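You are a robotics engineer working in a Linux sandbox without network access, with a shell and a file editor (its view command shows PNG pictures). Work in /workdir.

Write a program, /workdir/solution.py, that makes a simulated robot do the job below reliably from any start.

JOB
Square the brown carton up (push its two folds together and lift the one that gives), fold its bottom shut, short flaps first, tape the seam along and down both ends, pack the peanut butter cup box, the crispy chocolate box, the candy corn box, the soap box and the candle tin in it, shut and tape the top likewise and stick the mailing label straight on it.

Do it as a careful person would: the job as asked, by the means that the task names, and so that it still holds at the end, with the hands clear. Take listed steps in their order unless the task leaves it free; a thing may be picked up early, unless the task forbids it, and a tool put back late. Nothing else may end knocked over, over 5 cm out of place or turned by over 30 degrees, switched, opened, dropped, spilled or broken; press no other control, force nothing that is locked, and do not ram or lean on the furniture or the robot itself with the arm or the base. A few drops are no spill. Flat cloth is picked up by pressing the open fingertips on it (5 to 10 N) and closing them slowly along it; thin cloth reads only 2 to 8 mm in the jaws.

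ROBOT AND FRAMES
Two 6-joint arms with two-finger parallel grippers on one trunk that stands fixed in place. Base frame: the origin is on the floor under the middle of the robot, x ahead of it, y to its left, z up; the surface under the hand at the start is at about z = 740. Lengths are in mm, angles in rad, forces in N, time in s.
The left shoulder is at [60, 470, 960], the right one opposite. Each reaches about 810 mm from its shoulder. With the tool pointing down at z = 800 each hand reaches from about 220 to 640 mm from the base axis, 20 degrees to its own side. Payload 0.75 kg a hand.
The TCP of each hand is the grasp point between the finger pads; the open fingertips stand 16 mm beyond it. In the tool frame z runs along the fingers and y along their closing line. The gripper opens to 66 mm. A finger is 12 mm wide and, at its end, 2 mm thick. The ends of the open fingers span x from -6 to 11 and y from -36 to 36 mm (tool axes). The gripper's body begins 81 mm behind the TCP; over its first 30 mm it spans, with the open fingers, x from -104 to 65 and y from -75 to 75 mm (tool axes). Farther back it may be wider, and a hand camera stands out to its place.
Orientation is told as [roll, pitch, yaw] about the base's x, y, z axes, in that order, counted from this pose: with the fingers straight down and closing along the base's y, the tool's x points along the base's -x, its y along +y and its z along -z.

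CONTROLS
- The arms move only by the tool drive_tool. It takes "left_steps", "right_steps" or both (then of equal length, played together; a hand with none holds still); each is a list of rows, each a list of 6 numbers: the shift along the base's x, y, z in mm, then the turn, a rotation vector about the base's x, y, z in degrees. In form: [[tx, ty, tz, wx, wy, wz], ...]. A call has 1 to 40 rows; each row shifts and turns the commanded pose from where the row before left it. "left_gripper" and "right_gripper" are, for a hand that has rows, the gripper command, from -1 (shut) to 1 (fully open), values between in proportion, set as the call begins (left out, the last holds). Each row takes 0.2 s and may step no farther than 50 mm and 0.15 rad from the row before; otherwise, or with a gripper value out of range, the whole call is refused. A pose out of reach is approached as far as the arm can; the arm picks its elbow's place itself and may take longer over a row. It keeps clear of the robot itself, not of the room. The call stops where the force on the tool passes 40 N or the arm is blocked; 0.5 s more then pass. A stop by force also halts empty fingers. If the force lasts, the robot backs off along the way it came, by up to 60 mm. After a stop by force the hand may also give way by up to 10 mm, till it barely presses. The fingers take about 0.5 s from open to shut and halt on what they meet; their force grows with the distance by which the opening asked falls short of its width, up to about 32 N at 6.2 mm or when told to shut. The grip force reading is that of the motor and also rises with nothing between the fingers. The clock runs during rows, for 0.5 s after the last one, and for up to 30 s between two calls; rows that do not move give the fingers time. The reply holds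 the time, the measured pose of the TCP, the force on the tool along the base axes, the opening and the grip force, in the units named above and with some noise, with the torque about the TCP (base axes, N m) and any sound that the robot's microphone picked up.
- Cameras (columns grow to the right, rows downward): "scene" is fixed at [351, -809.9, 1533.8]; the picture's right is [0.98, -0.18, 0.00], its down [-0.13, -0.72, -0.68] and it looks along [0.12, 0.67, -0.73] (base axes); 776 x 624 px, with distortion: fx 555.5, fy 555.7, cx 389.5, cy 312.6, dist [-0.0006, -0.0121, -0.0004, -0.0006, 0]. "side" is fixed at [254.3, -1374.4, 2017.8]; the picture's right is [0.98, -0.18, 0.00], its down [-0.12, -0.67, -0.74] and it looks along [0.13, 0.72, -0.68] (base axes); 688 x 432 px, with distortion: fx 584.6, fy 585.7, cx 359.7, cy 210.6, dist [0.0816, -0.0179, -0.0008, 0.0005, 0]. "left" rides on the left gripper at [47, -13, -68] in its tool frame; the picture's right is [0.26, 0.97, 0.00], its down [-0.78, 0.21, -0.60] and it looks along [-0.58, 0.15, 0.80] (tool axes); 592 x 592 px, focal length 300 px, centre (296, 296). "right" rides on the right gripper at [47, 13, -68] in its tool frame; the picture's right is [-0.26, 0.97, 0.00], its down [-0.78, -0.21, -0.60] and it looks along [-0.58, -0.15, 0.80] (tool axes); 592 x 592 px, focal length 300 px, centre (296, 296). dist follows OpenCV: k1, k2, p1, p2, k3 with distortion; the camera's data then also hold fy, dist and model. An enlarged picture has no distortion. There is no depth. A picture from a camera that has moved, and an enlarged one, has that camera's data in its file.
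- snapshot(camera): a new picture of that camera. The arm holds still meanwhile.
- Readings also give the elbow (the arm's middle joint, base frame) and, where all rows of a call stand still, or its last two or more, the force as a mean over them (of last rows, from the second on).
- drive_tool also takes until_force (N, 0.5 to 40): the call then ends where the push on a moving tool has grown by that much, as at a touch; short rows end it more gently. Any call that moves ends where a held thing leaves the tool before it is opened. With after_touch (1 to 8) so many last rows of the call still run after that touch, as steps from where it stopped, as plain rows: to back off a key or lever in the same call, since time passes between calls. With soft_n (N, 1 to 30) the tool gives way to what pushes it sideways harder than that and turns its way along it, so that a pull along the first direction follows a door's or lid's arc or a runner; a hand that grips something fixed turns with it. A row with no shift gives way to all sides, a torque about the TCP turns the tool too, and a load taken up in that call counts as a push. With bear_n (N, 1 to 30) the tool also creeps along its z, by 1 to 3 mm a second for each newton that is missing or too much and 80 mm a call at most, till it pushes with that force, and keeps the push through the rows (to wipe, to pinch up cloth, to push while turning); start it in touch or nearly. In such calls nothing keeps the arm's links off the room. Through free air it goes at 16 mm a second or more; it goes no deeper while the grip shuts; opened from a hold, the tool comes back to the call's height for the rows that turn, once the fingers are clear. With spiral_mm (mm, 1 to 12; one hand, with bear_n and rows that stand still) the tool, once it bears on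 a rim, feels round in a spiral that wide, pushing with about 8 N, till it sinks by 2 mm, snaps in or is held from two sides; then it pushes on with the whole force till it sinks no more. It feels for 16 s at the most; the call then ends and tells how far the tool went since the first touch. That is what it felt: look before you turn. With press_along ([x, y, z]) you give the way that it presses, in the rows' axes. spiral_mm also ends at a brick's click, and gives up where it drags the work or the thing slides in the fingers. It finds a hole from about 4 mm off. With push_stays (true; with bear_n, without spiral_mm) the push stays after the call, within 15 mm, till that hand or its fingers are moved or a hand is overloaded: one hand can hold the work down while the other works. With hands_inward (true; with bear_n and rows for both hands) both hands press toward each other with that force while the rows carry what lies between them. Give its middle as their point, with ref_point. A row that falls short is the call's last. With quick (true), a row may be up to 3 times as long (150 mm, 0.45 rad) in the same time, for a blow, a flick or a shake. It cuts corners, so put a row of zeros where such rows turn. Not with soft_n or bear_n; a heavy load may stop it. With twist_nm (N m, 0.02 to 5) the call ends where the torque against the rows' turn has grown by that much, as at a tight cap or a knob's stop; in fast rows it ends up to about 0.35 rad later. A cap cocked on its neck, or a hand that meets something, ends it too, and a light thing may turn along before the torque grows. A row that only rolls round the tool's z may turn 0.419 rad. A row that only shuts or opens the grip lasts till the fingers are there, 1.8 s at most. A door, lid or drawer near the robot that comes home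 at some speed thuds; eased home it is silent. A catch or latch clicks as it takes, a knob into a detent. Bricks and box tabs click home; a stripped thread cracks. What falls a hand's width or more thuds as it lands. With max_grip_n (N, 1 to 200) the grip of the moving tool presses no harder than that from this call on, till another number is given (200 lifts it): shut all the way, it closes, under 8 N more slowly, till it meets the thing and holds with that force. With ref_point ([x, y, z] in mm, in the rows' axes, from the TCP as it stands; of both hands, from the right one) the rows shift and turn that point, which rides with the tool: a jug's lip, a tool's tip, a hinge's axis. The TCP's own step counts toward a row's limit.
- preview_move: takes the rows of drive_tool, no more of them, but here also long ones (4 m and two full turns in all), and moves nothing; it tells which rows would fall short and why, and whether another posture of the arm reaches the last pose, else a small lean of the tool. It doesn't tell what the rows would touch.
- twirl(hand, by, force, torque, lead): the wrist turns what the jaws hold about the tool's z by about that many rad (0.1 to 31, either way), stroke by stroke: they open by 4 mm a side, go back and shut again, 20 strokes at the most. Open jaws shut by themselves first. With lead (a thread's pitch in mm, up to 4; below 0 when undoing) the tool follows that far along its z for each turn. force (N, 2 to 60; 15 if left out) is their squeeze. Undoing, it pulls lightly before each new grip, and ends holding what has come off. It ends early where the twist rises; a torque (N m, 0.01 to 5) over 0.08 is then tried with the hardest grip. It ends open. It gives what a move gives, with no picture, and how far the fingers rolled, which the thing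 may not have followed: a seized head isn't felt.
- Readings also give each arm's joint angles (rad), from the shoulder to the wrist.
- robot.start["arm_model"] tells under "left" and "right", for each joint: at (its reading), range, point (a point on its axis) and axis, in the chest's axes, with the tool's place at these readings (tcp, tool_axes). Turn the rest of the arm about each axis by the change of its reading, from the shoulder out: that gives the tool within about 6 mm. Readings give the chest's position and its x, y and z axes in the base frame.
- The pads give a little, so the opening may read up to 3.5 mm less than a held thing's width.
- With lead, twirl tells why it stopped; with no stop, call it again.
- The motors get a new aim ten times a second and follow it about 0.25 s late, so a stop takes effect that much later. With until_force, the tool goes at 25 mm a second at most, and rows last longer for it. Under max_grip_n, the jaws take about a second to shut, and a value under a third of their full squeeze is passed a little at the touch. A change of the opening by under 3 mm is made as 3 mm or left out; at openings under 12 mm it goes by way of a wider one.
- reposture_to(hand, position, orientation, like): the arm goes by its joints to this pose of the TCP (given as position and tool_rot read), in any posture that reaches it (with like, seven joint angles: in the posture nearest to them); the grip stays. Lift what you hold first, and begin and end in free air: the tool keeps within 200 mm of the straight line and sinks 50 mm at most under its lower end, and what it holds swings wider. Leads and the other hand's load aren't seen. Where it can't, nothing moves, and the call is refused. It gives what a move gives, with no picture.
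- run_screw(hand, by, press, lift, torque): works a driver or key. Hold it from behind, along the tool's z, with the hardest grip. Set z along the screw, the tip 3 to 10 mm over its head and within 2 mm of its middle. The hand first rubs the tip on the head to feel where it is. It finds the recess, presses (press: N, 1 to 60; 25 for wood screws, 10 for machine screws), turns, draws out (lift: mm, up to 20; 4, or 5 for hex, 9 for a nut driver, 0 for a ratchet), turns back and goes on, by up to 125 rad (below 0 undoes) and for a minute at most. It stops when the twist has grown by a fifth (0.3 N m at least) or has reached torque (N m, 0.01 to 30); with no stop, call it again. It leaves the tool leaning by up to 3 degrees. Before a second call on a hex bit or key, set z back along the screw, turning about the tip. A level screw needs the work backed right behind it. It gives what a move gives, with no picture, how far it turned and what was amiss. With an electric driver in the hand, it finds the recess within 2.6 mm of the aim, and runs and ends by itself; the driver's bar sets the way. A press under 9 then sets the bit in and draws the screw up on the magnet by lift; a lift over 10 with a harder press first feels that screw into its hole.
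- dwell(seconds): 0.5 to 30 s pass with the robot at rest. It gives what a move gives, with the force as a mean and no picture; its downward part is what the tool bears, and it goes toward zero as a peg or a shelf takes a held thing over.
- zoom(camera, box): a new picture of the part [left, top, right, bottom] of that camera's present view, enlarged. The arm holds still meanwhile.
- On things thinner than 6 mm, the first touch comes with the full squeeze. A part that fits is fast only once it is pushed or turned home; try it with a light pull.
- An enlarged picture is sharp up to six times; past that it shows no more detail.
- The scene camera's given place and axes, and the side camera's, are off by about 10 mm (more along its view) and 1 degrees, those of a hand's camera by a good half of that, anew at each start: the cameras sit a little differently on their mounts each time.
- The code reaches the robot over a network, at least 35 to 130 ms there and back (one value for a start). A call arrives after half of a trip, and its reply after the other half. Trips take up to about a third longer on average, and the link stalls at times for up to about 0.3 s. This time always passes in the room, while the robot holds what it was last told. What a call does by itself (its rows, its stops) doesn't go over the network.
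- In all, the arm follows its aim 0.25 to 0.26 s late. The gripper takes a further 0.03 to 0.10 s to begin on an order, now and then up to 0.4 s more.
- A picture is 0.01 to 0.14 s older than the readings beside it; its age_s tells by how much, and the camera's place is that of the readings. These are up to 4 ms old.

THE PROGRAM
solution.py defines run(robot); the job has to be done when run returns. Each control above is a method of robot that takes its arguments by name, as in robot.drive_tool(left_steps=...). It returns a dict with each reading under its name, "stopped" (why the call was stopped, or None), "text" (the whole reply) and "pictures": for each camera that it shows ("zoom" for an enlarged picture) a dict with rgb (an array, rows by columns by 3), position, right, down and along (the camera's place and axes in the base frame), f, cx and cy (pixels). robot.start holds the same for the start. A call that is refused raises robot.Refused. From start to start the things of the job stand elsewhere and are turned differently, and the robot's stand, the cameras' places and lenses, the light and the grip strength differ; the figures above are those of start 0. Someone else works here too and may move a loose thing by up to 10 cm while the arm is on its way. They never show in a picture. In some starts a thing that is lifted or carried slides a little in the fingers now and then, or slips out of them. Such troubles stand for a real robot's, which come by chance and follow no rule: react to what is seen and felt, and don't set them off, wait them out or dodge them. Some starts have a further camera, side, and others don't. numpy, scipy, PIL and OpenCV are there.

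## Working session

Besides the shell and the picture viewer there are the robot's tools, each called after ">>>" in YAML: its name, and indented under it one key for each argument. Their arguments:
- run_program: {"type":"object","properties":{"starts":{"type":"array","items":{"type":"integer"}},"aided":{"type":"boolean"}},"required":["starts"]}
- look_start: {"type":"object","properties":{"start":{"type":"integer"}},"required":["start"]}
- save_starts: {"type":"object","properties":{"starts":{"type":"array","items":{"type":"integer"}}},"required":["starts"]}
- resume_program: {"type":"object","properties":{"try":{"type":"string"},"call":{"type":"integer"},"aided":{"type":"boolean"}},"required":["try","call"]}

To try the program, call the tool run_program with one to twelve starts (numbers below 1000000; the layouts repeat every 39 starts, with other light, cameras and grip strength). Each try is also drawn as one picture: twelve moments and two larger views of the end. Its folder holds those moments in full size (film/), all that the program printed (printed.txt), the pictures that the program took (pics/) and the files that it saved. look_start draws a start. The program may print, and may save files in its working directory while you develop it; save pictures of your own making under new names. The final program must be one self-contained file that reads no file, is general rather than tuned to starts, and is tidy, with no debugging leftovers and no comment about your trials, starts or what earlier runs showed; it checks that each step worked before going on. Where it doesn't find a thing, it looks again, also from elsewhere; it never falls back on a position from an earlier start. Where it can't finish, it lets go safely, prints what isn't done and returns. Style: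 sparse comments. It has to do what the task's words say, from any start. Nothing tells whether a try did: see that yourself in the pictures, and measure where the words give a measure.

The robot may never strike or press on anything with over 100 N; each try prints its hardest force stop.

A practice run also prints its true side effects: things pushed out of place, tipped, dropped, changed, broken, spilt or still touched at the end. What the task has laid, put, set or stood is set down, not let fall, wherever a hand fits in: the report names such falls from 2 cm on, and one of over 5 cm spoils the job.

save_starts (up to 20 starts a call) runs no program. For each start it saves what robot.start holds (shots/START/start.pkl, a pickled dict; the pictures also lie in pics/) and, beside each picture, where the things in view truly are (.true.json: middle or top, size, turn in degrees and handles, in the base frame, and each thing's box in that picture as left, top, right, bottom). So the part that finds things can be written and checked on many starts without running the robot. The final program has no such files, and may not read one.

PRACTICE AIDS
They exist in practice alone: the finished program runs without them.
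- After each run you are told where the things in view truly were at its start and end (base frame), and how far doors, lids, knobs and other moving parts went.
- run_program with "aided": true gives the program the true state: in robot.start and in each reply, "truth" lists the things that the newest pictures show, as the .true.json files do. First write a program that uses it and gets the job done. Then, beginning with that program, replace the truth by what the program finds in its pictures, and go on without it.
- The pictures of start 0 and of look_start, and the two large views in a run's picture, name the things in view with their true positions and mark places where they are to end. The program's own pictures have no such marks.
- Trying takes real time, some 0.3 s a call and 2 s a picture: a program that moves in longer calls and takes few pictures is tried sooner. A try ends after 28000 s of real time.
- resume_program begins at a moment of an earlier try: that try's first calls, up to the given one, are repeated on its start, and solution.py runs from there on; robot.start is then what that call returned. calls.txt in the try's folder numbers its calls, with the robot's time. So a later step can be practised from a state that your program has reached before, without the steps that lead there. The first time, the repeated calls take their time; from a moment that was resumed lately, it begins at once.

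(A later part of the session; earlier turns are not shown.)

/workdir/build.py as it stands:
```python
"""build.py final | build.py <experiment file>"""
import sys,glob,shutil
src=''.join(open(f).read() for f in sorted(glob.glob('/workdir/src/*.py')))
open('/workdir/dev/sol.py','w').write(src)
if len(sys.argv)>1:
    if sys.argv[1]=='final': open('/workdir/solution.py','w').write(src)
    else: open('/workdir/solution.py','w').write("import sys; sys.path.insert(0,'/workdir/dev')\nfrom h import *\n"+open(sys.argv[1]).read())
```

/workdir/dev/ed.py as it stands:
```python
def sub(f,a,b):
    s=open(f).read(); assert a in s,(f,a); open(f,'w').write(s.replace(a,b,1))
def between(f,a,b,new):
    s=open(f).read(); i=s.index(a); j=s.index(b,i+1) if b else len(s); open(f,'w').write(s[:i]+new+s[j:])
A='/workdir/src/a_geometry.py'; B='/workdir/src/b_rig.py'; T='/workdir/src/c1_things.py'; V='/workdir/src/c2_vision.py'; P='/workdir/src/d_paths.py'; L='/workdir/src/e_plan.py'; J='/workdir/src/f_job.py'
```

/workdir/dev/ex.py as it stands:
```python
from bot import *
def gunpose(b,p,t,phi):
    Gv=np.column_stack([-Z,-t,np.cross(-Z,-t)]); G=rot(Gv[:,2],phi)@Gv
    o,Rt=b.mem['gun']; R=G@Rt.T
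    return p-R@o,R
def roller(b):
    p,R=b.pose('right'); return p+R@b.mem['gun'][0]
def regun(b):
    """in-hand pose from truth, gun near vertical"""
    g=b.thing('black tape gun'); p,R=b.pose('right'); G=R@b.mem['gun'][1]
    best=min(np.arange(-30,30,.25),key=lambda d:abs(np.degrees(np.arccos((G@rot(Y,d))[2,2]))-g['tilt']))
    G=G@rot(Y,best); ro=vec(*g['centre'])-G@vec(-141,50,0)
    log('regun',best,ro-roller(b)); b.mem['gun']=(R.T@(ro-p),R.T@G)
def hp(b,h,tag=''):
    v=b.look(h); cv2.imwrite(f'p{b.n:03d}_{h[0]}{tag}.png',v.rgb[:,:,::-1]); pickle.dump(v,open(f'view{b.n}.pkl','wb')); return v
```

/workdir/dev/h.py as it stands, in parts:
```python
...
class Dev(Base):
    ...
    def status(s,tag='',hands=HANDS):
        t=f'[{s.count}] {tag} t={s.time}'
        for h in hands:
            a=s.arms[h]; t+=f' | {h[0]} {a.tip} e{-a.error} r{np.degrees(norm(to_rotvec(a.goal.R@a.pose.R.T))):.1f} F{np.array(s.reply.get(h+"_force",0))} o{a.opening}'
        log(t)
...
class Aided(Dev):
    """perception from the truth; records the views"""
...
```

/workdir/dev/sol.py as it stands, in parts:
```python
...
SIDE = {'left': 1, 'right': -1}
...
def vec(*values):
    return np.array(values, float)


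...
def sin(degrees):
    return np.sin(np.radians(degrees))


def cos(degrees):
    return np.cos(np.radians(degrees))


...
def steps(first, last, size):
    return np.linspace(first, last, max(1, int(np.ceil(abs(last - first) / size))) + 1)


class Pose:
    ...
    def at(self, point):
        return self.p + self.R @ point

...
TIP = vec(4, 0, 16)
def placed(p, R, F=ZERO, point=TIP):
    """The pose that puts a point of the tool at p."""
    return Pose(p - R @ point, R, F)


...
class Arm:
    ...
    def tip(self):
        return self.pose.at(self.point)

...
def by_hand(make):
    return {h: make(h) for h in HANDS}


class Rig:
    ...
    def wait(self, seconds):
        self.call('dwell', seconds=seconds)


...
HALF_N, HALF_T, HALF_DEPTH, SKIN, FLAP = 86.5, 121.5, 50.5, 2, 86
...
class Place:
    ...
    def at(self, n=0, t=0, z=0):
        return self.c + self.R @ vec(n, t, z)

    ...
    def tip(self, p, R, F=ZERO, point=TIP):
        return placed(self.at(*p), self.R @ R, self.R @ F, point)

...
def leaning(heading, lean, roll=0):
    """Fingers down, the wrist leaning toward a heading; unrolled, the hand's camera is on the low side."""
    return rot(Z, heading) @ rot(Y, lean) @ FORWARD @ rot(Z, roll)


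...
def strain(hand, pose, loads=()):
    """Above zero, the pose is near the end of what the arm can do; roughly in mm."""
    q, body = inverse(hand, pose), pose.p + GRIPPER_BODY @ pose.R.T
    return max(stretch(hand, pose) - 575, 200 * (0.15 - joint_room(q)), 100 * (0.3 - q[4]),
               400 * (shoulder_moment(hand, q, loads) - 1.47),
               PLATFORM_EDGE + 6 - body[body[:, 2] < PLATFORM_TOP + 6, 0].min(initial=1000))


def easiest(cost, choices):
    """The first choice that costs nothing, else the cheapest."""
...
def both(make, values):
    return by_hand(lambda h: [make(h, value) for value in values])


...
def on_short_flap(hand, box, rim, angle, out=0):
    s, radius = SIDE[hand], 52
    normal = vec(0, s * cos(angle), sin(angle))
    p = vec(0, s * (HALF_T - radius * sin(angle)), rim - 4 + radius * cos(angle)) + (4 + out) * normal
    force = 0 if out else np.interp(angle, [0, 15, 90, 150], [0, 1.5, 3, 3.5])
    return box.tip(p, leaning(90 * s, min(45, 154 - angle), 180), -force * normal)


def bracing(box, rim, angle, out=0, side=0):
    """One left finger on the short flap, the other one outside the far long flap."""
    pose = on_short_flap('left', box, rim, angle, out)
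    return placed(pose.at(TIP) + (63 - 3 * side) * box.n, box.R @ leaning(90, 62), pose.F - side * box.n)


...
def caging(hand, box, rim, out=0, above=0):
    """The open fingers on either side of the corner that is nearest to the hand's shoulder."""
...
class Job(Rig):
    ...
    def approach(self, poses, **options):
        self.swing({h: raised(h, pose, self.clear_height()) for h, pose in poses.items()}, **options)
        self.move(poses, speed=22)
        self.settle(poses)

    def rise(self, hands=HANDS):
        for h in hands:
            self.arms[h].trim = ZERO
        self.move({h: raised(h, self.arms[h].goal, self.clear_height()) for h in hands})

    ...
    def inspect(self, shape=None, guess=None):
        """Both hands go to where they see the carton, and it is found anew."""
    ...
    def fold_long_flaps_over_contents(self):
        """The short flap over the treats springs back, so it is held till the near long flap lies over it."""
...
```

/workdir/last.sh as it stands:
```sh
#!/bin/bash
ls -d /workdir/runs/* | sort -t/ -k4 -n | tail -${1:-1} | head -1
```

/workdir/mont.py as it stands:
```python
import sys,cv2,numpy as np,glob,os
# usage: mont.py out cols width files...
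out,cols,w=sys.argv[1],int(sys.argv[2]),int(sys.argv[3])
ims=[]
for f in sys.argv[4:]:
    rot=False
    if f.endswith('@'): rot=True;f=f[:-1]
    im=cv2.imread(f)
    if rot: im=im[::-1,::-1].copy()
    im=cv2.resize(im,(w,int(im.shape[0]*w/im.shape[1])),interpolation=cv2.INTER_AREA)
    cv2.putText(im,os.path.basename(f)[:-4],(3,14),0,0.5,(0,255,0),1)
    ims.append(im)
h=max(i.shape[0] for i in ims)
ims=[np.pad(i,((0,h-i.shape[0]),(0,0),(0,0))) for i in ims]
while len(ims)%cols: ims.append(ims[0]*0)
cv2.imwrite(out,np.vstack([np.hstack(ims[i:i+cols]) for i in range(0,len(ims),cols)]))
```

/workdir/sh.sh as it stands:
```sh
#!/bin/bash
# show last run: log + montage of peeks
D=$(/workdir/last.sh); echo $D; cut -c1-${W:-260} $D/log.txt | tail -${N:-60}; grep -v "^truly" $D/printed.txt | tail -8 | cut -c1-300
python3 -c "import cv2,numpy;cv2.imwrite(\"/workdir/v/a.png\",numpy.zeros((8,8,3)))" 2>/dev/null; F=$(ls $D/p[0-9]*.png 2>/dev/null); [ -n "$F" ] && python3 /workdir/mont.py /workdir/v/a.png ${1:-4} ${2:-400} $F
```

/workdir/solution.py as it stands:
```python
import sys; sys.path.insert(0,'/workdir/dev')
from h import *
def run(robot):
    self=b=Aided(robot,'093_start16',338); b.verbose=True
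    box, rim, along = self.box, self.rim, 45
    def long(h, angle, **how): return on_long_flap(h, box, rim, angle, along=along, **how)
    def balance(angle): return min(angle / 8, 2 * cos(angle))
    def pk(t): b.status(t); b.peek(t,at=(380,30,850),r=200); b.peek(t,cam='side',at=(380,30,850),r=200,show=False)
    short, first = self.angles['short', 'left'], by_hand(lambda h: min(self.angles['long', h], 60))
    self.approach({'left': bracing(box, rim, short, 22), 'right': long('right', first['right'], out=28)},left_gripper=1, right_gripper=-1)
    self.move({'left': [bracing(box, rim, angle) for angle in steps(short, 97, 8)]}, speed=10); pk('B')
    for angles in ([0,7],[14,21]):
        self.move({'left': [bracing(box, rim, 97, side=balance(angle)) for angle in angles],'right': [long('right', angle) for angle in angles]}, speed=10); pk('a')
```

```bash
cd /workdir && cat dev/sim.py; ls runs/047*; cat runs/047*/log.txt | head -60; ls runs/047*/*.py 2>/dev/null
```

```text
"""kinematic + collision dry run of the job: sim.py [starts]"""
import sys,os; sys.path.insert(0,'/workdir/dev')
from sol import *
import sol, lay, inspect as insp
np.set_printoptions(precision=1, suppress=True, linewidth=220)
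def bench(s):
    L=lay.layout(s); lab=Place(*L['label'][:2],L['tyaw']); T={t:Place(*u['centre'][:2],u['yaw']) for t,u in zip(TREATS,L['treats'])}
    return Bench(lab.moved(-199,469),[(lab.moved(-5,74),TOOL_BOARD),(T[TREATS[0]].moved(-95,-45),TREAT_BOARD)],lab.moved(135,93),lab,T),Place(*L['c'][:2],L['yaw'])
def boxpts(lo,hi,n=(3,3,2)): return np.array(list(itertools.product(*[np.linspace(a,b,k) for a,b,k in zip(lo,hi,n)])))
BODY=[((-34,-75,-100),(25,75,-72)),((-113,-25,-140),(-60,25,-92)),((25,-12,-96),(65,25,-73)),((-35,-35,-230),(35,35,-100))]
def handpts(o):
    f=[(x,s*(o/2+y),z) for s in(1,-1) for x,y,z in((-1,1.5,16),(9,1.5,16),(-14,12,-20),(17,12,-12),(-27,26,-55),(24,20,-38),(29,26,-52))]
    return np.vstack([f]+[boxpts(*b,(3,5,2) if i==0 else (3,2,3)) for i,b in enumerate(BODY)])
GUN=np.array([ROLL_AT+(54*cos(a),54*sin(a),z) for a in range(0,360,30) for z in(-27,27)]+[(x,y,z) for x in(-294,-230) for y in(23,43) for z in(-15,15)]+[(0,0,-25),(0,0,25),(-12,25,25),(-12,25,-25)])
def depth(P,lo,hi): return np.minimum(P-lo,np.array(hi)-P).min(1).max()
class Mock:
    def __init__(s,n):
        import pickle; s.start=pickle.load(open(f'/workdir/shots/{n}/start.pkl','rb')); s.t=0; s.o=by_hand(lambda h:66); s.calls=0; s.pics=0
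class Sim(Job):
    def __init__(s,n):
        s.n=n; super().__init__(Mock(n)); s.issues={}; s.B,s.flat=bench(n); s.held=None; s.notes=[]
    def where(s): return next(f'{f.function}@{f.lineno}' for f in insp.stack(0) if f.function in vars(Job) and f.function not in('approach','rise','roll','pat','look'))+':'+s.shape[:3]
    def issue(s,k,v):
        k=s.w+' '+k; s.issues[k]=max(s.issues.get(k,-1e9),v)
    def call(s,c,**k):
        s.robot.calls+=1; s.robot.t+=k.get('seconds',0); return dict(stopped=None)
    def look(s,hands=HANDS): s.robot.pics+=len(hands); return []
    def calibrate(s,v): pass
    def reposture(s,h,goal,near=None): a=s.arms[h]; a.goal=goal; a.q=a.angles=inverse(h,goal,near); a.sent=a.command(goal,a.q)
    def find_things(s,v): s.bench,s.box=s.B,s.flat
    def find_carton(s,v,g):
        s.box=g; f=[x.function for x in insp.stack(0)]
        if 'tip_up' in f: s.angles={(k,h):0 for k in('short','long') for h in HANDS}; s.notes.append(f'up{g}')
        if 'twist' in f or 'slide_flat' in f or 'tip_over' in f: s.notes.append(f[2][:5]+str(g))
        if 'fold_short_flaps' in f: s.angles.update({('short',h):90 if h=='right' or s.shape!='upright' else 61 for h in HANDS})
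        if 'hold_long_flaps' in f: s.angles={(k,h):53 if k=='long' else 90 for k in('short','long') for h in HANDS}
        return True
    def find_gun(s,v): return True
    find_label=find_gun
    def find_grasp(s,v): s.grasp=Grasp(8)
    def find_treat(s,t,v): s.held=t; return True
    def find_label_in_hand(s,v,spot): return spot
    def drive(s,paths,**k):
        s.w=s.where(); n=len(next(iter(paths.values()))); s.robot.t+=n*.2+.6; s.robot.calls+=1
        for h in paths:
            if h+'_gripper' in k:
                o=(k[h+'_gripper']+1)*33
                if o==0 and 'take_gun' in s.w: o=22
                if o==0 and 'pick' in s.w: o=s.held.width
                s.arms[h].opening=o
        for i in range(n):
            for h in paths:
                a=s.arms[h]; q0=a.q; sent=a.sent; g=paths[h][i]
                q=inverse(h,g,a.q); a.goal,a.q,a.angles=g,q,q
                if np.abs(q-q0).max()>.3: s.issue(h[0]+' jump',np.abs(q-q0).max())
                if joint_room(q)<.08: s.issue(h[0]+f' limit{np.argmin(np.minimum(q-LOWEST,HIGHEST-q))+1}',-joint_room(q))
                if q[4]<.15: s.issue(h[0]+' q5',-q[4])
                if stretch(h,g)>590: s.issue(h[0]+' reach',stretch(h,g))
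                M=shoulder_moment(h,q,a.loads)
                if M>1.51: s.issue(h[0]+' M',M*100)
            if s.bench is None: continue
            P={h:a.goal.p+handpts(a.opening)@a.goal.R.T for h,a in s.arms.items()}
            if s.grasp: g=s.arms['right'].goal; P['gun']=g.at(s.grasp.roller)+GUN@(g.R@s.grasp.R).T
            B=s.bench
            obs=[('platform',Place(0,0,0),(-300,-700,700),(178,700,832)),('feeder',B.label,(-33,-60,740),(85,60,821)),('card',B.label,(270,249,740),(460,669,760))]+[('card',B.label,(270+.36*z,249,740),(400,669,740+z)) for z in(70,140,200,265)]
            if not s.grasp: obs+=[('roll',B.gun,(-159,36,740),(-59,80,804)),('roll',B.gun,(-131,8,740),(-87,108,804)),('roll',B.gun,(-147,20,740),(-71,96,804)),('handle',B.gun,(-294,23,740),(-167,43,790))]
            obs+=[(t.name[:4],p,(-t.length/2,-t.width/2,740),(t.length/2,t.width/2,746+t.height)) for t,p in B.treats.items() if not(t is s.held and s.w[:4] in('pick','pack','brin'))]
            free=[f.function for f in insp.stack(0)[:6]]
            if 'swing' in free or s.w[:4] in('take','retu','pick','brin','loca'):
                H=s.clear_height()-25; hf={'flat':(137,205),'tube':(137,124),'on its side':(137,124)}.get(s.shape,FOOTPRINT)
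                if s.w[:4] not in('insp',) and s.shape!='flat' and len(paths)+(s.w[:4]!='fold')>1: obs.append(('carton',s.box,(-hf[0],-hf[1],740),(*hf,H if not(s.w[:3] in('lab','run','ret','wit')) else s.rim+2)))
            for h,p in P.items():
                if i%2 and i<n-1: continue
                for name,pl,lo,hi in obs:
                    if name=='carton' and h=='gun' and s.w[:3]=='wit': continue
                    if name in('handle','roll') and s.w[:4] in('take','retu') and h=='right': continue
                    d=depth(pl.local(p),lo,hi)
                    if d>-3: s.issue(f'{h[0]} hits {name}',d)
                if p[:,2].min()<738: s.issue(h[0]+' table',740-p[:,2].min())
                o='left' if h!='left' else 'right'; g=s.arms[o].goal; loc=(p-g.p)@g.R
                d=max(depth(loc,*b) for b in BODY+[((-20,-s.arms[o].opening/2-12,-72),(20,s.arms[o].opening/2+12,10))])
                if d>-8: s.issue(h[0]+' hits other hand',d)
    def settle(s,*a,**k): s.robot.t+=.8; s.robot.calls+=1
if __name__=='__main__':
    import time; tot={}
    for n in [int(a) for a in sys.argv[1:] if a.isdigit()] or range(39):
        t0=time.time(); j=Sim(n)
        for st in j.STEPS[:int(os.environ.get('N',99))]: getattr(j,st)()
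        if '-v' in sys.argv: print(n,f't={j.robot.t:.0f} calls={j.robot.calls} pics={j.robot.pics} cpu={time.time()-t0:.0f}',j.flat,*[x.replace(' turned','') for x in j.notes])
        for k,v in j.issues.items(): tot.setdefault(k,[]).append((v,n))
    for k,v in sorted(tot.items()): print(k,len(v),' '.join(f'{n}:{x:.3g}' for x,n in sorted(v)[::-1][:7]))
calls.txt
film
film.png
log.txt
p422_B.png
p426_90.png
p434_90.png
p438_free.png
pics
printed.txt
solution.py
st
[414] resumed t=769.5 | l [378.4  95.5 946.7] e[-2.8 -0.1  0.6] r2.2 F[ 2.9 -2.3 -1.3] o52.8 | r [ 378.8 -100.3  950.8] e[-0.6 -1.   0.3] r1.8 F[ 0.2  0.8 -1.8] o53.2
[420] pre t=783.4 | l [341.4  93.  890.9] e[0.6 0.2 1.7] r0.4 F[-0.2  0.2 -2.8] o52.8 | r [ 306.9 -120.8  892. ] e[ 0.4 -1.1 -1. ] r0.3 F[-2.1 -2.   0.6] o66.0
[421] B t=786.0 | l [363.6  82.4 836.3] e[ 0.7  1.5 -0.2] r1.3 F[-0.5  1.7  6.1] o52.8 | r [ 307.6 -120.1  892.1] e[ 1.1 -0.4 -0.9] r0.3 F[-1.4 -2.2  0.8] o66.0
      C [360.0, -91.0, 792.0] y152.0 t90, back B=90, back T=-0, back wall=92, front T=1, left B=96, left T=90, right B=90, right T=101, right wall=88
[423] 45 t=788.4 | l [361.3  78.6 837.1] e[-1.6 -2.3  0.5] r0.5 F[0.5 3.9 0.8] o50.5 | r [339.  -62.4 875.9] e[2.8 2.1 4.5] r1.1 F[-2.7 -5.2  5.9] o66.0
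      C [360.0, -91.0, 792.0] y152.0 t90, back B=90, back T=-0, back wall=92, front T=42, left B=96, left T=90, right B=90, right T=100, right wall=88
[425] 90 t=790.4 | l [362.6  79.7 838.5] e[-0.3 -1.2  1.9] r1.0 F[ 0.3 -0.5  0.3] o50.0 | r [343.7 -51.8 834.9] e[2.1 2.7 4.2] r1.1 F[-0.5  0.7  7.4] o66.0
      C [360.0, -91.0, 792.0] y152.0 t90, back B=90, back T=-0, back wall=92, front T=83, left B=96, left T=90, right B=90, right T=98, right wall=88
[427] away t=793.2 | l [316.1 205.7 927.7] e[-0.1 -2.5  6.8] r0.7 F[ 0.4 -3.2 -1.8] o50.0 | r [343.7 -52.  834.3] e[2.1 2.5 3.7] r1.0 F[ 0.1 -0.3  7.6] o66.0
      C [360.0, -91.0, 792.0] y152.0 t90, back B=90, back T=-0, back wall=92, front T=84, left B=96, left T=90, right B=90, right T=89, right wall=88
[431] 45 t=804.2 | l [414.8  71.7 873.7] e[7.8 4.7 2.3] r2.0 F[-0.1  7.3  6.1] o65.8 | r [340.3 -55.3 828.5] e[-1.3 -0.8 -2.1] r0.4 F[1.5 0.5 6.1] o66.0
      C [358.0, -94.0, 792.0] y151.0 t90, back B=90, back T=36, back wall=92, front T=90, left B=96, left T=90, right B=90, right T=90, right wall=88
[433] 90 t=806.2 | l [401.   58.6 831.8] e[-0.6  1.7  1.2] r1.0 F[ 4.4 -3.3  6.8] o66.0 | r [341.6 -54.8 829.9] e[ 0.  -0.3 -0.8] r0.5 F[-0.1 -0.4  4.5] o66.0
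      C [358.0, -94.0, 792.0] y151.0 t90, back B=90, back T=89, back wall=92, front T=90, left B=96, left T=90, right B=90, right T=90, right wall=88
      C [358.0, -94.0, 792.0] y151.0 t90, back B=90, back T=53, back wall=92, front T=53, left T=90, left wall=88, right B=90, right T=89, right wall=88
runs/047_start16/solution.py
```

```bash
cd /workdir && cat runs/047*/solution.py; grep -n "long_arc3" -A14 dev/steps.py | head -60; cat runs/095*/calls.txt | tail -18 | cut -c1-200; cat runs/093*/log.txt | tail -30 | cut -c1-220
```

```text
import sys; sys.path.insert(0,'/workdir/dev')
from steps import *
def run(robot):
    b=Bot(robot,'045_start16',414); b.watch=['black tape gun','C']
    c=vec(398,-13,0); psi=61.7; n,t=axes(psi); hz=843
    RB=aim(-t*np.sin(rad(62))-Z*np.cos(rad(62)),x=-Z)
    def B(a,f=0,out=0,side=0):
        A=rad(a); m=-t*np.cos(A)-Z*np.sin(A)
        return tip(c+66*n+t*(121.5-46*np.sin(A))+Z*(839+46*np.cos(A))-m*(4+out),RB,m*f-side*n)
    R=long_arc3('right',c,psi,hz,[0],out=20)[0]
    b.go(**{h:(b.cmd[h][0]+Z*25+SIDE[h]*n*40,b.cmd[h][1]) for h in HANDS})
    b.swing(left=(B(55)[0]+t*110+Z*70,RB),right=(R[0]-n*10+Z*60,R[1]),left_gripper=.55,right_gripper=1)
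    b.go(left=B(55,out=25),right=R); b.settle(*HANDS); b.status('pre')
    b.follow(left=[B(55),B(70,1),B(85,2),B(98,2.5)],speed=8,track=[n]); b.status('B'); b.peek('B',at=(400,0,850),r=250)
    A=np.arange(0,46,7.5)
    b.follow(right=long_arc3('right',c,psi,hz,A),left=[B(98,2.5,side=min(2,a/5)) for a in A],track=dict(right=[t],left=BLIND)); b.status('45'); b.tr()
    A=np.arange(52.5,91,7.5)
    b.follow(right=long_arc3('right',c,psi,hz,A),left=[B(98,2.5,side=2*np.cos(rad(a))) for a in A],track=dict(right=[t],left=BLIND)); b.status('90'); b.peek('90',at=(400,0,850),r=250)
    L=long_arc3('left',c,psi,hz,[0],out=20)[0]
    b.follow(left=[B(80),(B(80)[0]+t*100+Z*40,RB),(B(80)[0]+t*100+Z*70+n*90,RB)],track=BLIND); b.status('away'); b.tr()
    b.swing(left=(L[0]+n*25+Z*30,L[1]),left_gripper=1); b.go(left=L); b.settle('left')
    A=np.arange(0,46,7.5)
    b.follow(left=long_arc3('left',c,psi,hz,A),right=[long_arc3('right',c,psi,hz,[90],side=min(2,a/5))[0] for a in A],track=dict(left=[t],right=BLIND)); b.status('45'); b.tr()
    A=np.arange(52.5,91,7.5)
    b.follow(left=long_arc3('left',c,psi,hz,A),right=[long_arc3('right',c,psi,hz,[90],side=2*np.cos(rad(a)))[0] for a in A],track=dict(left=[t],right=BLIND)); b.status('90'); b.peek('90',at=(400,0,850),r=250)
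    b.wait(10)
    b.follow(**{h:long_arc3(h,c,psi,hz,[80,70,60,50,40],press=-2) for h in HANDS},track=BLIND)
    b.go(**{h:(b.cmd[h][0]+Z*50+SIDE[h]*n*30,b.cmd[h][1]) for h in HANDS}); b.peek('free',at=(400,0,850),r=250); b.wait(.5)
149:def long_arc3(h,c,psi,hz,angles,press=0,along=30,out=0,side=0):
150-    n,t=axes(psi); s=SIDE[h]; P=[]
151-    for a in angles:
152-        A=rad(a); tau=rad(np.interp(a,[0,90],[32,25])); m=-s*n*np.cos(A)-Z*np.sin(A); r=np.interp(a,[0,90],[68,54])
153-        R=aim(-s*n*np.sin(tau)-Z*np.cos(tau),x=t); k=np.sign(R[:,1]@(-s*n))
154-        p=vec(c[0],c[1],hz+r*np.cos(A))+s*n*(86.5-r*np.sin(A))-(2+out)*m+along*t
155-        P.append(tip(p,R,m*(np.interp(a,[0,8,90],[0,2.5,3])+press)+side*n,at=vec(4,34*k,16)))
156-    return P
336 652.7 s snapshot
337 652.8 s snapshot
338 653.0 s zoom
339 658.5 s drive_tool
340 660.0 s drive_tool
341 660.8 s drive_tool
342 661.6 s drive_tool
343 663.9 s drive_tool
344 667.8 s drive_tool
345 670.2 s drive_tool
346 671.5 s drive_tool
347 674.4 s drive_tool
348 675.6 s drive_tool
349 676.5 s drive_tool
350 677.4 s drive_tool
351 678.2 s drive_tool
352 682.0 s drive_tool
353 682.2 s zoom
  heard 128 rip
  heard 129 rip
  heard 132 rip, rip
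  heard 133 rip, rip
  heard 134 rip
  heard 135 rip, rip
  heard 136 rip, rip
  heard 138 rip
  heard 147 rip
  heard 150 snap
[168] t=353.9 bottom up (406.0, -36.5) turned 55.9 d[10.   2.4] 1.9 wall 87.8 z 876.0 tilt 90 sL=95 sR=94 lR=90 lL=90
  heard ripripripripripriprip, riprip, ripriprip, riprip, ripripripsnap
--- 7 step_turn_over call 169 t=353.9
[180] t=374.3 bottom up (381.0, -1.5) turned 5.6 d[-4.  -1.5] 5.6 wall 87.8 z 876.0 tilt 90 sL=95 sR=94 lR=90 lL=90
[190] t=402.3 on its side (425.0, 15.0) turned -0.5 d[ 0.  -3.3] -0.5 wall 87.8 z 828.0 tilt 180 
--- 8 step_stand call 191 t=402.3
[203] t=432.4 upright (367.5, 18.0) turned 0.7 d[-2.8 -0.2] -1.4 wall 87.8 z 792.0 tilt 90 sL=0 sR=0 lL=1 lR=1
--- 9 step_pack call 204 t=432.4
[228] t=471.0 upright (367.5, 18.0) turned 0.7 d[0. 0.] 0.0 wall 87.8 z 792.0 tilt 90 sL=0 sR=0 lL=1 lR=1
[253] t=508.6 upright (365.0, 18.0) turned 0.9 d[-2.5  0. ] 0.2 wall 87.8 z 792.0 tilt 90 sL=0 sR=0 lL=1 lR=1
[276] t=541.9 upright (365.0, 18.0) turned 0.9 d[0. 0.] 0.0 wall 87.8 z 792.0 tilt 90 sL=0 sR=0 lL=1 lR=1
[298] t=577.5 upright (365.0, 18.0) turned 0.9 d[0. 0.] 0.0 wall 87.8 z 792.0 tilt 90 sL=0 sR=0 lL=1 lR=1
[324] t=614.4 upright (365.0, 18.0) turned 0.9 d[0. 0.] 0.0 wall 87.8 z 792.0 tilt 90 sL=0 sR=0 lL=1 lR=1
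--- 10 step_top_short call 325 t=614.4
[337] t=652.6 upright (365.0, 18.0) turned 0.9 d[0. 0.] 0.0 wall 87.8 z 792.0 tilt 90 sL=58 sR=93 lL=1 lR=1
--- 11 fold_long_flaps_over_contents call 338 t=652.6
STOP 351 stopped in row 6 (left hand): the force on the tool passed its limit at 49 N (the readings are from after the 
TROUBLE stopped in row 6 (left hand): the force on the tool passed its limit at 49 N (the readings are from after the stop); the commanded pose is now the measured one
[351]  t=683.2 | l [432.   46.5 908.4] e[-0. -0. -0.] r0.0 F[-2.4  3.2  8. ] o0.0 | r [318.1   4.3 867.6] e[-0. -0. -0.] r0.0 F[-1.4  2.7 -1.9] o0.0
      C [482.0, 66.0, 792.0] y-63.0 t90, back B=90, back T=4, back wall=92, front B=90, front T=1, left B=90, left T=60, left wall=88, right T=92
```

```bash
cd /workdir && cat > /tmp/e.py <<'EOF'
import sys; sys.path.insert(0,'/workdir/dev')
from ed import *
between(P,'def bracing(','def caging(','''def bracing(box, rim, angle, out=0, gap=8, side=0):
    """One left finger on the short flap, the other one outside the far long wall."""
    pose = on_short_flap('left', box, rim, angle, out)
    return placed(pose.at(TIP) + (HALF_N + SKIN - 33 + gap) * box.n, box.R @ leaning(90, 62), pose.F - side * box.n)


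def flap_force(angle):
    return np.interp(angle, [0, 8, 90], [0, 3.5, 4])


def on_long_flap(hand, box, rim, angle, out=0, press=0, t=None, side=0):
    s = SIDE[hand]

    def make(heading, angle):
        normal, radius = vec(s * cos(angle), 0, sin(angle)), 68 - angle / 12
        p = vec(s * (HALF_N - radius * sin(angle)), t or 18 * s, rim + radius * cos(angle)) + (3 + out) * normal
        force = 0 if out else press + flap_force(angle)
        return box.tip(p, leaning(heading, 47), -force * normal - s * side * X)
    headings = range(70, 125, 5) if hand == 'left' else range(-150, -180, -5)
    return make(easiest(lambda heading: max(strain(hand, make(heading, a)) for a in (0, 90)), headings), angle)


''')
between(J,'    def fold_long_flaps_over_contents(','    # ------------------------------------------------------------ taping','''    def fold_long_flaps_over_contents(self):
        """The short flap over the treats springs back, so it is held till the near long flap lies over it."""
        box, rim, t = self.box, self.rim, 74

        def long(h, angle, **how):
            return on_long_flap(h, box, rim, angle, t=t, **how)

        def balance(angle):
            return flap_force(angle) * cos(angle)
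        short, first = self.angles['short', 'left'], by_hand(lambda h: min(self.angles['long', h], 60))
        self.approach({'left': bracing(box, rim, short, 22), 'right': long('right', first['right'], out=28)},
                      left_gripper=1, right_gripper=-1)
        self.move({'left': [bracing(box, rim, angle) for angle in steps(short, 97, 8)] + [bracing(box, rim, 97, gap=1)]},
                  speed=8)
        angles = steps(first['right'], 90, 5)
        self.move({'left': [bracing(box, rim, 97, gap=1, side=balance(angle)) for angle in angles],
                   'right': [long('right', angle) for angle in angles]}, speed=8)
        free = bracing(box, rim, 88, 4)
        self.move({'left': [free, free + 90 * box.t + 35 * Z], 'right': long('right', 90, press=4)}, speed=15)
        self.rise(['left'])
        self.approach({'left': long('left', first['left'], out=28)}, left_gripper=-1)
        angles = steps(first['left'], 90, 5)
        self.move({'left': [long('left', angle) for angle in angles],
                   'right': [long('right', 90, press=4, side=0.6 * balance(angle)) for angle in angles]}, speed=8)
        self.hold_long_flaps(t)

    def hold_long_flaps(self, t=None):
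        box, rim = self.box, self.rim
        self.move(by_hand(lambda h: on_long_flap(h, box, rim, 90, press=2, t=t)))
        self.wait(10)
        self.move(both(lambda h, angle: on_long_flap(h, box, rim, angle, 6, t=t), steps(90, 40, 10)))
        self.inspect()

''')
EOF
python3 /tmp/e.py && cat > exp/full.py <<'EOF'
class B(Aided):
    def move(s,*a,**k):
        Aided.move(s,*a,**k)
        if s.trace: s.status(); s.tr()
def run(robot):
    b=B(robot,'093_start16',338); b.verbose=True; b.trace=True
    b.steps(11,11)
EOF
python3 build.py exp/full.py && python3 dev/sim.py 16 22 35 28
```

```text
face_wall@1062:bot r M 1 28:151
face_wall@1062:upr r M 1 28:153
roll_along_wall@1057:upr r M 1 28:152
roll_along_wall@1059:bot r reach 2 28:596 35:594
run_tape@1079:bot r reach 2 28:597 35:596
run_tape@1102:upr g hits platform 1 28:0.891
run_tape@1104:upr g hits platform 1 28:2.36
slide_flat@879:fla r q5 1 22:-0.0829
slide_flat@880:fla r q5 1 22:-0.0606
slide_flat@881:fla r q5 1 22:-0.0836
square_up@905:fla r reach 1 28:599
square_up@910:tub r reach 1 28:602
square_up@912:tub r limit2 1 28:-0.0419
square_up@912:tub r reach 1 28:621
square_up@914:tub r limit2 1 28:-0.0495
square_up@914:tub r reach 1 28:618
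take_gun@1022:bot r hits carton 1 35:2.44
take_gun@1024:bot r hits carton 1 35:0.481
take_gun@1037:bot r hits carton 1 35:0.481
tip_up@923:on  l hits carton 2 28:-2.41 35:-2.43
withdraw@844:upr g hits platform 1 28:0.891
withdraw@845:upr g hits platform 1 28:0.891
```

>>> resume_program:
  try: "093_start16"
  call: 338
  aided: true

```text
start 16: the program ran to its end; ended at 708 s after 36 calls; force stops 0; side effects: none; picture: runs/097_start16/film.png
truly, at the start (base frame, mm): brown carton middle [439.0, 75.0, 742.0], turned -90.0 degrees; peanut butter cup box middle [611.0, 437.0, 760.0], turned -6.0 degrees; brown carton inside top [394.0, 75.0, 828.0], turned -90.0 degrees; crispy chocolate box middle [601.0, 345.0, 759.0], turned -4.0 degrees; candy corn box middle [477.0, 452.0, 761.0], turned -9.0 degrees; soap box middle [472.0, 359.0, 761.0], turned -6.0 degrees; candle tin middle [384.0, 408.0, 764.0], turned -96.0 degrees; mailing label middle [464.0, -469.0, 821.0], turned -90.0 degrees; brown carton back bottom flap middle [345.0, -95.0, 752.0], turned to 0.0 degrees (shut 90.0, open 0.0); brown carton front bottom flap middle [345.0, 75.0, 742.0], turned to 0.0 degrees (shut 90.0, open 0.0); brown carton left bottom flap middle [349.0, 110.0, 749.0], turned to 0.0 degrees (shut 90.0, open 0.0); brown carton back wall middle [439.0, -95.0, 752.0], turned to 178.0 degrees (shut 90.0, open 0.0); brown carton right bottom flap middle [349.0, -130.0, 745.0], turned to -0.0 degrees (shut 90.0, open 0.0); brown carton left wall middle [439.0, 110.0, 749.0], turned to 2.0 degrees (shut 90.0, open 0.0); brown carton right wall middle [439.0, -130.0, 745.0], turned to 2.0 degrees (shut 90.0, open 0.0); brown carton back top flap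 middle [533.0, -95.0, 752.0], turned to 0.0 degrees (shut 90.0, open 0.0)
truly, at the end (base frame, mm): brown carton middle [449.0, 24.0, 792.0], turned -88.0 degrees; peanut butter cup box middle [324.0, 47.0, 761.0], turned -88.0 degrees; candy corn box middle [398.0, 61.0, 788.0], turned -88.0 degrees; soap box middle [325.0, 81.0, 792.0], turned -88.0 degrees; candle tin middle [331.0, 13.0, 791.0], turned -172.0 degrees; mailing label middle [464.0, -469.0, 821.0], turned -90.0 degrees; brown carton left top flap middle [362.0, 97.0, 840.0], turned to 88.9 degrees (shut 90.0, open 0.0); brown carton right top flap middle [363.0, -60.0, 837.0], turned to 92.6 degrees (shut 90.0, open 0.0); brown carton back top flap middle [311.0, 14.0, 869.0], turned to 53.4 degrees (shut 90.0, open 0.0); brown carton front top flap middle [415.0, 23.0, 869.0], turned to 52.9 degrees (shut 90.0, open 0.0); brown carton left wall middle [359.0, 140.0, 792.0], turned to 87.8 degrees (shut 90.0, open 0.0); brown carton right wall middle [366.0, -103.0, 792.0], turned to 87.8 degrees (shut 90.0, open 0.0); brown carton back wall middle [276.0, 13.0, 792.0], turned to 92.2 degrees (shut 90.0, open 0.0); brown carton left bottom flap middle [362.0, 97.0, 745.0], turned to 89.7 degrees (shut 90.0, open 0.0); brown carton right bottom flap middle [363.0, -60.0, 746.0], turned to 90.1 degrees (shut 90.0, open 0.0); brown carton front bottom flap middle [406.0, 23.0, 742.0], turned to 90.0 degrees (shut 90.0, open 0.0)
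truly, parts that move: brown carton back bottom flap turns from 90 (shut) to 0 (open) degrees: 0 at the start, 0 to 90 on the way, 90 at the end; brown carton front bottom flap turns from 90 (shut) to 0 (open) degrees: 0 at the start, 0 to 90 on the way, 90 at the end; brown carton left bottom flap turns from 90 (shut) to 0 (open) degrees: 0 at the start, 0 to 89.7 on the way, 89.7 at the end; brown carton back wall turns from 90 (shut) to 0 (open) degrees: 178 at the start, 92.2 to 178 on the way, 92.2 at the end; brown carton right bottom flap turns from 90 (shut) to 0 (open) degrees: -0 at the start, -0 to 90.2 on the way, 90.1 at the end; brown carton left wall turns from 90 (shut) to 0 (open) degrees: 2 at the start, 2 to 87.8 on the way, 87.8 at the end; brown carton right wall turns from 90 (shut) to 0 (open) degrees: 2 at the start, 2 to 87.8 on the way, 87.8 at the end; brown carton back top flap turns from 90 (shut) to 0 (open) degrees: 0 at the start, 0 to 90.3 on the way, 53.4 at the end
```

```bash
cd /workdir && N=90 W=220 ./sh.sh 2 600
```

```text
/workdir/runs/097_start16
--- 11 fold_long_flaps_over_contents call 338 t=652.6
[339]  t=658.3 | l [427.1 109.1 955.1] e[ 0.1 -0.7  1.1] r0.5 F[-1.8  1.1  0.8] o65.8 | r [244.5  90.7 953.3] e[-2.5  0.7 -0.7] r0.4 F[-1.  -6.3  0.1] o0.0
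      C [452.0, 22.0, 792.0] y-89.0 t90, back B=90, back T=1, back wall=92, front T=1, left B=90, left T=58, left wall=88, right T=93, right wall=88
[341]  t=659.7 | l [426.4 111.  887.3] e[-0.6  1.2 -1.1] r0.4 F[1.6 0.2 1.1] o65.8 | r [245.2  91.1 911.1] e[-1.8  1.  -0.1] r0.2 F[-0.6  1.   2. ] o0.0
      C [452.0, 22.0, 792.0] y-89.0 t90, back B=90, back T=1, back wall=92, front T=1, left B=90, left T=58, left wall=88, right B=90, right T=93
[346]  t=664.9 | l [420.4  87.1 835.2] e[ 0.1 -1.2 -1.4] r0.7 F[ 4.1 -1.2  0.9] o65.8 | r [247.2  89.6 911.7] e[ 0.2 -0.4  0.4] r0.3 F[ 0.7  0.2 -1.9] o0.0
      C [452.0, 22.0, 792.0] y-89.0 t90, back B=90, back T=1, back wall=92, front T=1, left B=90, left T=100, left wall=88, right B=90, right T=93
[348]  t=670.2 | l [420.4  87.9 834.6] e[ 0.  -0.4 -2.1] r0.9 F[ 2.  -1.6  1.9] o66.0 | r [334.4  96.  854.4] e[-3.3  4.5  8.4] r0.9 F[0.7 5.8 6.4] o0.0
      C [452.0, 22.0, 792.0] y-89.0 t90, back B=90, back T=82, back wall=92, front T=1, left B=90, left T=101, left wall=88, right B=90, right T=93
[350]  t=672.8 | l [426.  178.2 881.6] e[ 0.1 -0.6 -2.2] r0.5 F[ 5.2 -0.9 -2.3] o65.8 | r [336.3  89.1 847. ] e[-1.5 -2.4  1. ] r0.4 F[-0.4  0.7  9.7] o0.0
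      C [452.0, 22.0, 792.0] y-89.0 t90, back B=90, back T=90, back wall=92, front T=1, left B=90, left T=90, left wall=88, right B=90, right T=93
[352]  t=674.2 | l [426.1 179.3 950.9] e[ 0.3  0.4 -3.1] r0.4 F[-0.3  0.1 -2. ] o65.8 | r [336.6  89.2 847. ] e[-1.1 -2.3  1. ] r0.3 F[0.6 0.6 9.5] o0.0
      C [452.0, 22.0, 792.0] y-89.0 t90, back B=90, back T=90, back wall=92, front T=1, left B=90, left T=90, left wall=88, right B=90, right T=93
[354]  t=677.2 | l [479.1  93.3 953.1] e[-1.4 -0.6 -0.9] r0.2 F[-6.5  3.2 -1.5] o0.0 | r [336.6  89.2 847. ] e[-1.1 -2.3  1. ] r0.3 F[-0.4  1.  10.1] o0.0
      C [452.0, 22.0, 792.0] y-89.0 t90, back B=90, back T=90, back wall=92, front T=1, left B=90, left T=90, left wall=88, right B=90, right T=93
[356]  t=678.4 | l [478.3  92.9 910.1] e[-2.3 -1.  -1.1] r0.4 F[0.7 0.5 2.3] o0.0 | r [336.6  89.2 847. ] e[-1.1 -2.3  1. ] r0.3 F[0.3 0.  9.6] o0.0
      C [452.0, 22.0, 792.0] y-89.0 t90, back B=90, back T=90, back wall=92, front T=1, left B=90, left T=90, left wall=88, right B=90, right T=93
[360]  t=685.4 | l [390.6  90.6 848.9] e[ 0.8 -1.8  2.9] r0.5 F[1.2 0.4 6.6] o0.0 | r [339.3  86.9 846.5] e[ 1.5 -4.7  0.5] r0.5 F[-1.   0.9  9.3] o0.0
      C [449.0, 24.0, 792.0] y-88.0 t90, back B=90, back T=90, back wall=92, front T=90, left B=90, left T=90, left wall=88, right B=90, right T=93
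[362]  t=686.4 | l [389.8  90.3 847.7] e[ 0.  -2.1  1.7] r0.3 F[ 1.3 -0.1  7.8] o0.0 | r [339.   87.  846.6] e[ 1.2 -4.5  0.6] r0.6 F[-1.1 -3.1  9.7] o0.0
      C [449.0, 24.0, 792.0] y-88.0 t90, back B=90, back T=90, back wall=92, front T=90, left B=90, left T=90, left wall=88, right B=90, right T=93
[365]  t=699.5 | l [417.   93.9 899.4] e[1.4 1.  1.1] r0.2 F[-4.8  2.1  0.9] o0.0 | r [309.8  90.4 896.5] e[-2.1 -0.8 -1.8] r0.5 F[ 2.2  6.6 -1.2] o0.0
      C [449.0, 24.0, 792.0] y-88.0 t90, back B=90, back T=53, back wall=92, front T=53, left B=90, left T=89, left wall=88, right B=90, right T=93
[367]  t=700.7 | l [416.4  94.9 951.8] e[ 0.8  2.  -2.2] r0.5 F[ 0.4 -1.3 -2. ] o0.0 | r [311.8  91.2 949. ] e[-0.2  0.1 -5. ] r0.5 F[-0.4 -0.8 -1.8] o0.0
      C [449.0, 24.0, 792.0] y-88.0 t90, back B=90, back T=53, back wall=92, front T=53, left B=90, left T=89, left wall=88, right T=93, right wall=88
[369]  t=705.8 | l [ 319.7  183.8 1043. ] e[ 0.6 -0.  -1.6] r0.2 F[ 3.  -1.1  2.7] o66.0 | r [ 323.5 -149.2 1040.6] e[-1.4  0.1 -3.9] r0.5 F[ 2.8  2.6 -0.5] o66.0
      C [449.0, 24.0, 792.0] y-88.0 t90, back T=53, back wall=92, front T=53, left B=90, left T=89, left wall=88, right B=90, right T=93, right wall=88
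[372] t=705.8 upright (362.5, 18.5) turned 1.7 d[-2.5  0.5] 0.7 wall 87.8 z 792.0 tilt 90 sL=89 sR=93 lL=53 lR=53
```

```bash
cd /workdir; ls runs/097*/st | sort -n | tail -3; cat > exp/full.py <<'EOF'
def run(robot):
    b=Aided(robot,'097_start16',374); b.verbose=True
    b.steps(12,14)
EOF
python3 build.py exp/full.py
```

```text
372
373
374
```

>>> resume_program:
  try: "097_start16"
  call: 374
  aided: true

```text
start 16: the program ran to its end; ended at 943 s after 113 calls; force stops 0; side effects: none; picture: runs/098_start16/film.png
truly, at the start (base frame, mm): brown carton middle [439.0, 75.0, 742.0], turned -90.0 degrees; peanut butter cup box middle [611.0, 437.0, 760.0], turned -6.0 degrees; brown carton inside top [394.0, 75.0, 828.0], turned -90.0 degrees; crispy chocolate box middle [601.0, 345.0, 759.0], turned -4.0 degrees; candy corn box middle [477.0, 452.0, 761.0], turned -9.0 degrees; soap box middle [472.0, 359.0, 761.0], turned -6.0 degrees; candle tin middle [384.0, 408.0, 764.0], turned -96.0 degrees; mailing label middle [464.0, -469.0, 821.0], turned -90.0 degrees; brown carton back bottom flap middle [345.0, -95.0, 752.0], turned to 0.0 degrees (shut 90.0, open 0.0); brown carton front bottom flap middle [345.0, 75.0, 742.0], turned to 0.0 degrees (shut 90.0, open 0.0); brown carton left bottom flap middle [349.0, 110.0, 749.0], turned to 0.0 degrees (shut 90.0, open 0.0); brown carton back wall middle [439.0, -95.0, 752.0], turned to 178.0 degrees (shut 90.0, open 0.0); brown carton right bottom flap middle [349.0, -130.0, 745.0], turned to -0.0 degrees (shut 90.0, open 0.0); brown carton left wall middle [439.0, 110.0, 749.0], turned to 2.0 degrees (shut 90.0, open 0.0); brown carton right wall middle [439.0,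 -130.0, 745.0], turned to 2.0 degrees (shut 90.0, open 0.0); brown carton back top flap middle [533.0, -95.0, 752.0], turned to 0.0 degrees (shut 90.0, open 0.0)
truly, at the end (base frame, mm): brown carton middle [460.0, 23.0, 792.0], turned -39.0 degrees; peanut butter cup box middle [362.0, -58.0, 761.0], turned -39.0 degrees; candy corn box middle [399.0, 8.0, 788.0], turned -39.0 degrees; soap box middle [337.0, -36.0, 792.0], turned -38.0 degrees; candle tin middle [393.0, -75.0, 791.0], turned -123.0 degrees; mailing label middle [380.0, -76.0, 845.0], turned 53.0 degrees; brown carton left top flap middle [348.0, 5.0, 839.0], turned to 89.9 degrees (shut 90.0, open 0.0); brown carton back top flap middle [383.0, -82.0, 843.0], turned to 90.0 degrees (shut 90.0, open 0.0); brown carton front top flap middle [433.0, -10.0, 843.0], turned to 90.2 degrees (shut 90.0, open 0.0); brown carton right top flap middle [468.0, -97.0, 837.0], turned to 92.4 degrees (shut 90.0, open 0.0); brown carton left wall middle [313.0, 30.0, 792.0], turned to 87.8 degrees (shut 90.0, open 0.0); brown carton back wall middle [356.0, -116.0, 792.0], turned to 92.2 degrees (shut 90.0, open 0.0); brown carton right wall middle [503.0, -123.0, 792.0], turned to 87.8 degrees (shut 90.0, open 0.0); brown carton left bottom flap middle [348.0, 5.0, 745.0], turned to 89.7 degrees (shut 90.0, open 0.0); black tape gun middle [462.0, -329.0, 775.0], turned -2.0 degrees; brown carton front bottom flap middle [433.0, -10.0, 742.0], turned to 90.0 degrees (shut 90.0, open 0.0)
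truly, parts that move: brown carton back bottom flap turns from 90 (shut) to 0 (open) degrees: 0 at the start, 0 to 90 on the way, 90 at the end; brown carton front bottom flap turns from 90 (shut) to 0 (open) degrees: 0 at the start, 0 to 90 on the way, 90 at the end; brown carton left bottom flap turns from 90 (shut) to 0 (open) degrees: 0 at the start, 0 to 89.7 on the way, 89.7 at the end; brown carton back wall turns from 90 (shut) to 0 (open) degrees: 178 at the start, 92.2 to 178 on the way, 92.2 at the end; brown carton right bottom flap turns from 90 (shut) to 0 (open) degrees: -0 at the start, -0 to 90.2 on the way, 89.9 at the end; brown carton left wall turns from 90 (shut) to 0 (open) degrees: 2 at the start, 2 to 87.8 on the way, 87.8 at the end; brown carton right wall turns from 90 (shut) to 0 (open) degrees: 2 at the start, 2 to 87.8 on the way, 87.8 at the end; brown carton back top flap turns from 90 (shut) to 0 (open) degrees: 0 at the start, 0 to 90.3 on the way, 90 at the end
```

```bash
cd /workdir && N=90 W=220 ./sh.sh 2 700
```

```text
/workdir/runs/098_start16
--- 12 step_twist call 374 t=707.7
[383] t=725.5 upright (407.0, -45.5) turned 51.2 d[-0.6  0.2] -3.1 wall 87.8 z 792.0 tilt 90 sL=89 sR=93 lL=53 lR=53
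--- 13 tape call 384 t=725.5
  grasp [12.   4.1 -1. ] [ 0.4  0.4  0.4 -0.4  0.8 -0.4  0.2 -0. ] 21.8
  heard 408 rip, snap, rip
  heard 409 snap, rip
  heard 410 rip
  heard 411 rip
  heard 413 rip
  heard 414 rip
  heard 415 rip
  heard 418 rip, rip
  heard 419 rip, rip
  heard 420 rip
  heard 421 rip, rip
  heard 422 rip, rip
  heard 432 rip
  heard 435 rip
  heard 436 rip
  heard 438 snap, rip, snap
[453] t=878.4 upright (407.0, -46.0) turned 51.0 d[-0.4 -0.3] -0.2 wall 87.8 z 792.0 tilt 90 sL=90 sR=92 lL=90 lR=90
  heard rip, snap, ripsnap, ripripripripripriprip, riprip, ripriprip, riprip, ripripripripsnap, rip, snap
--- 14 label call 454 t=878.4
  label in hand [ 16.4   8.1 894. ] 52.0 42 (381.8, -77.1) turned 141.0
[485] t=941.6 upright (408.0, -46.5) turned 51.2 d[ 0.2 -1.1] 0.2 wall 87.8 z 792.0 tilt 90 sL=90 sR=92 lL=90 lR=90
```

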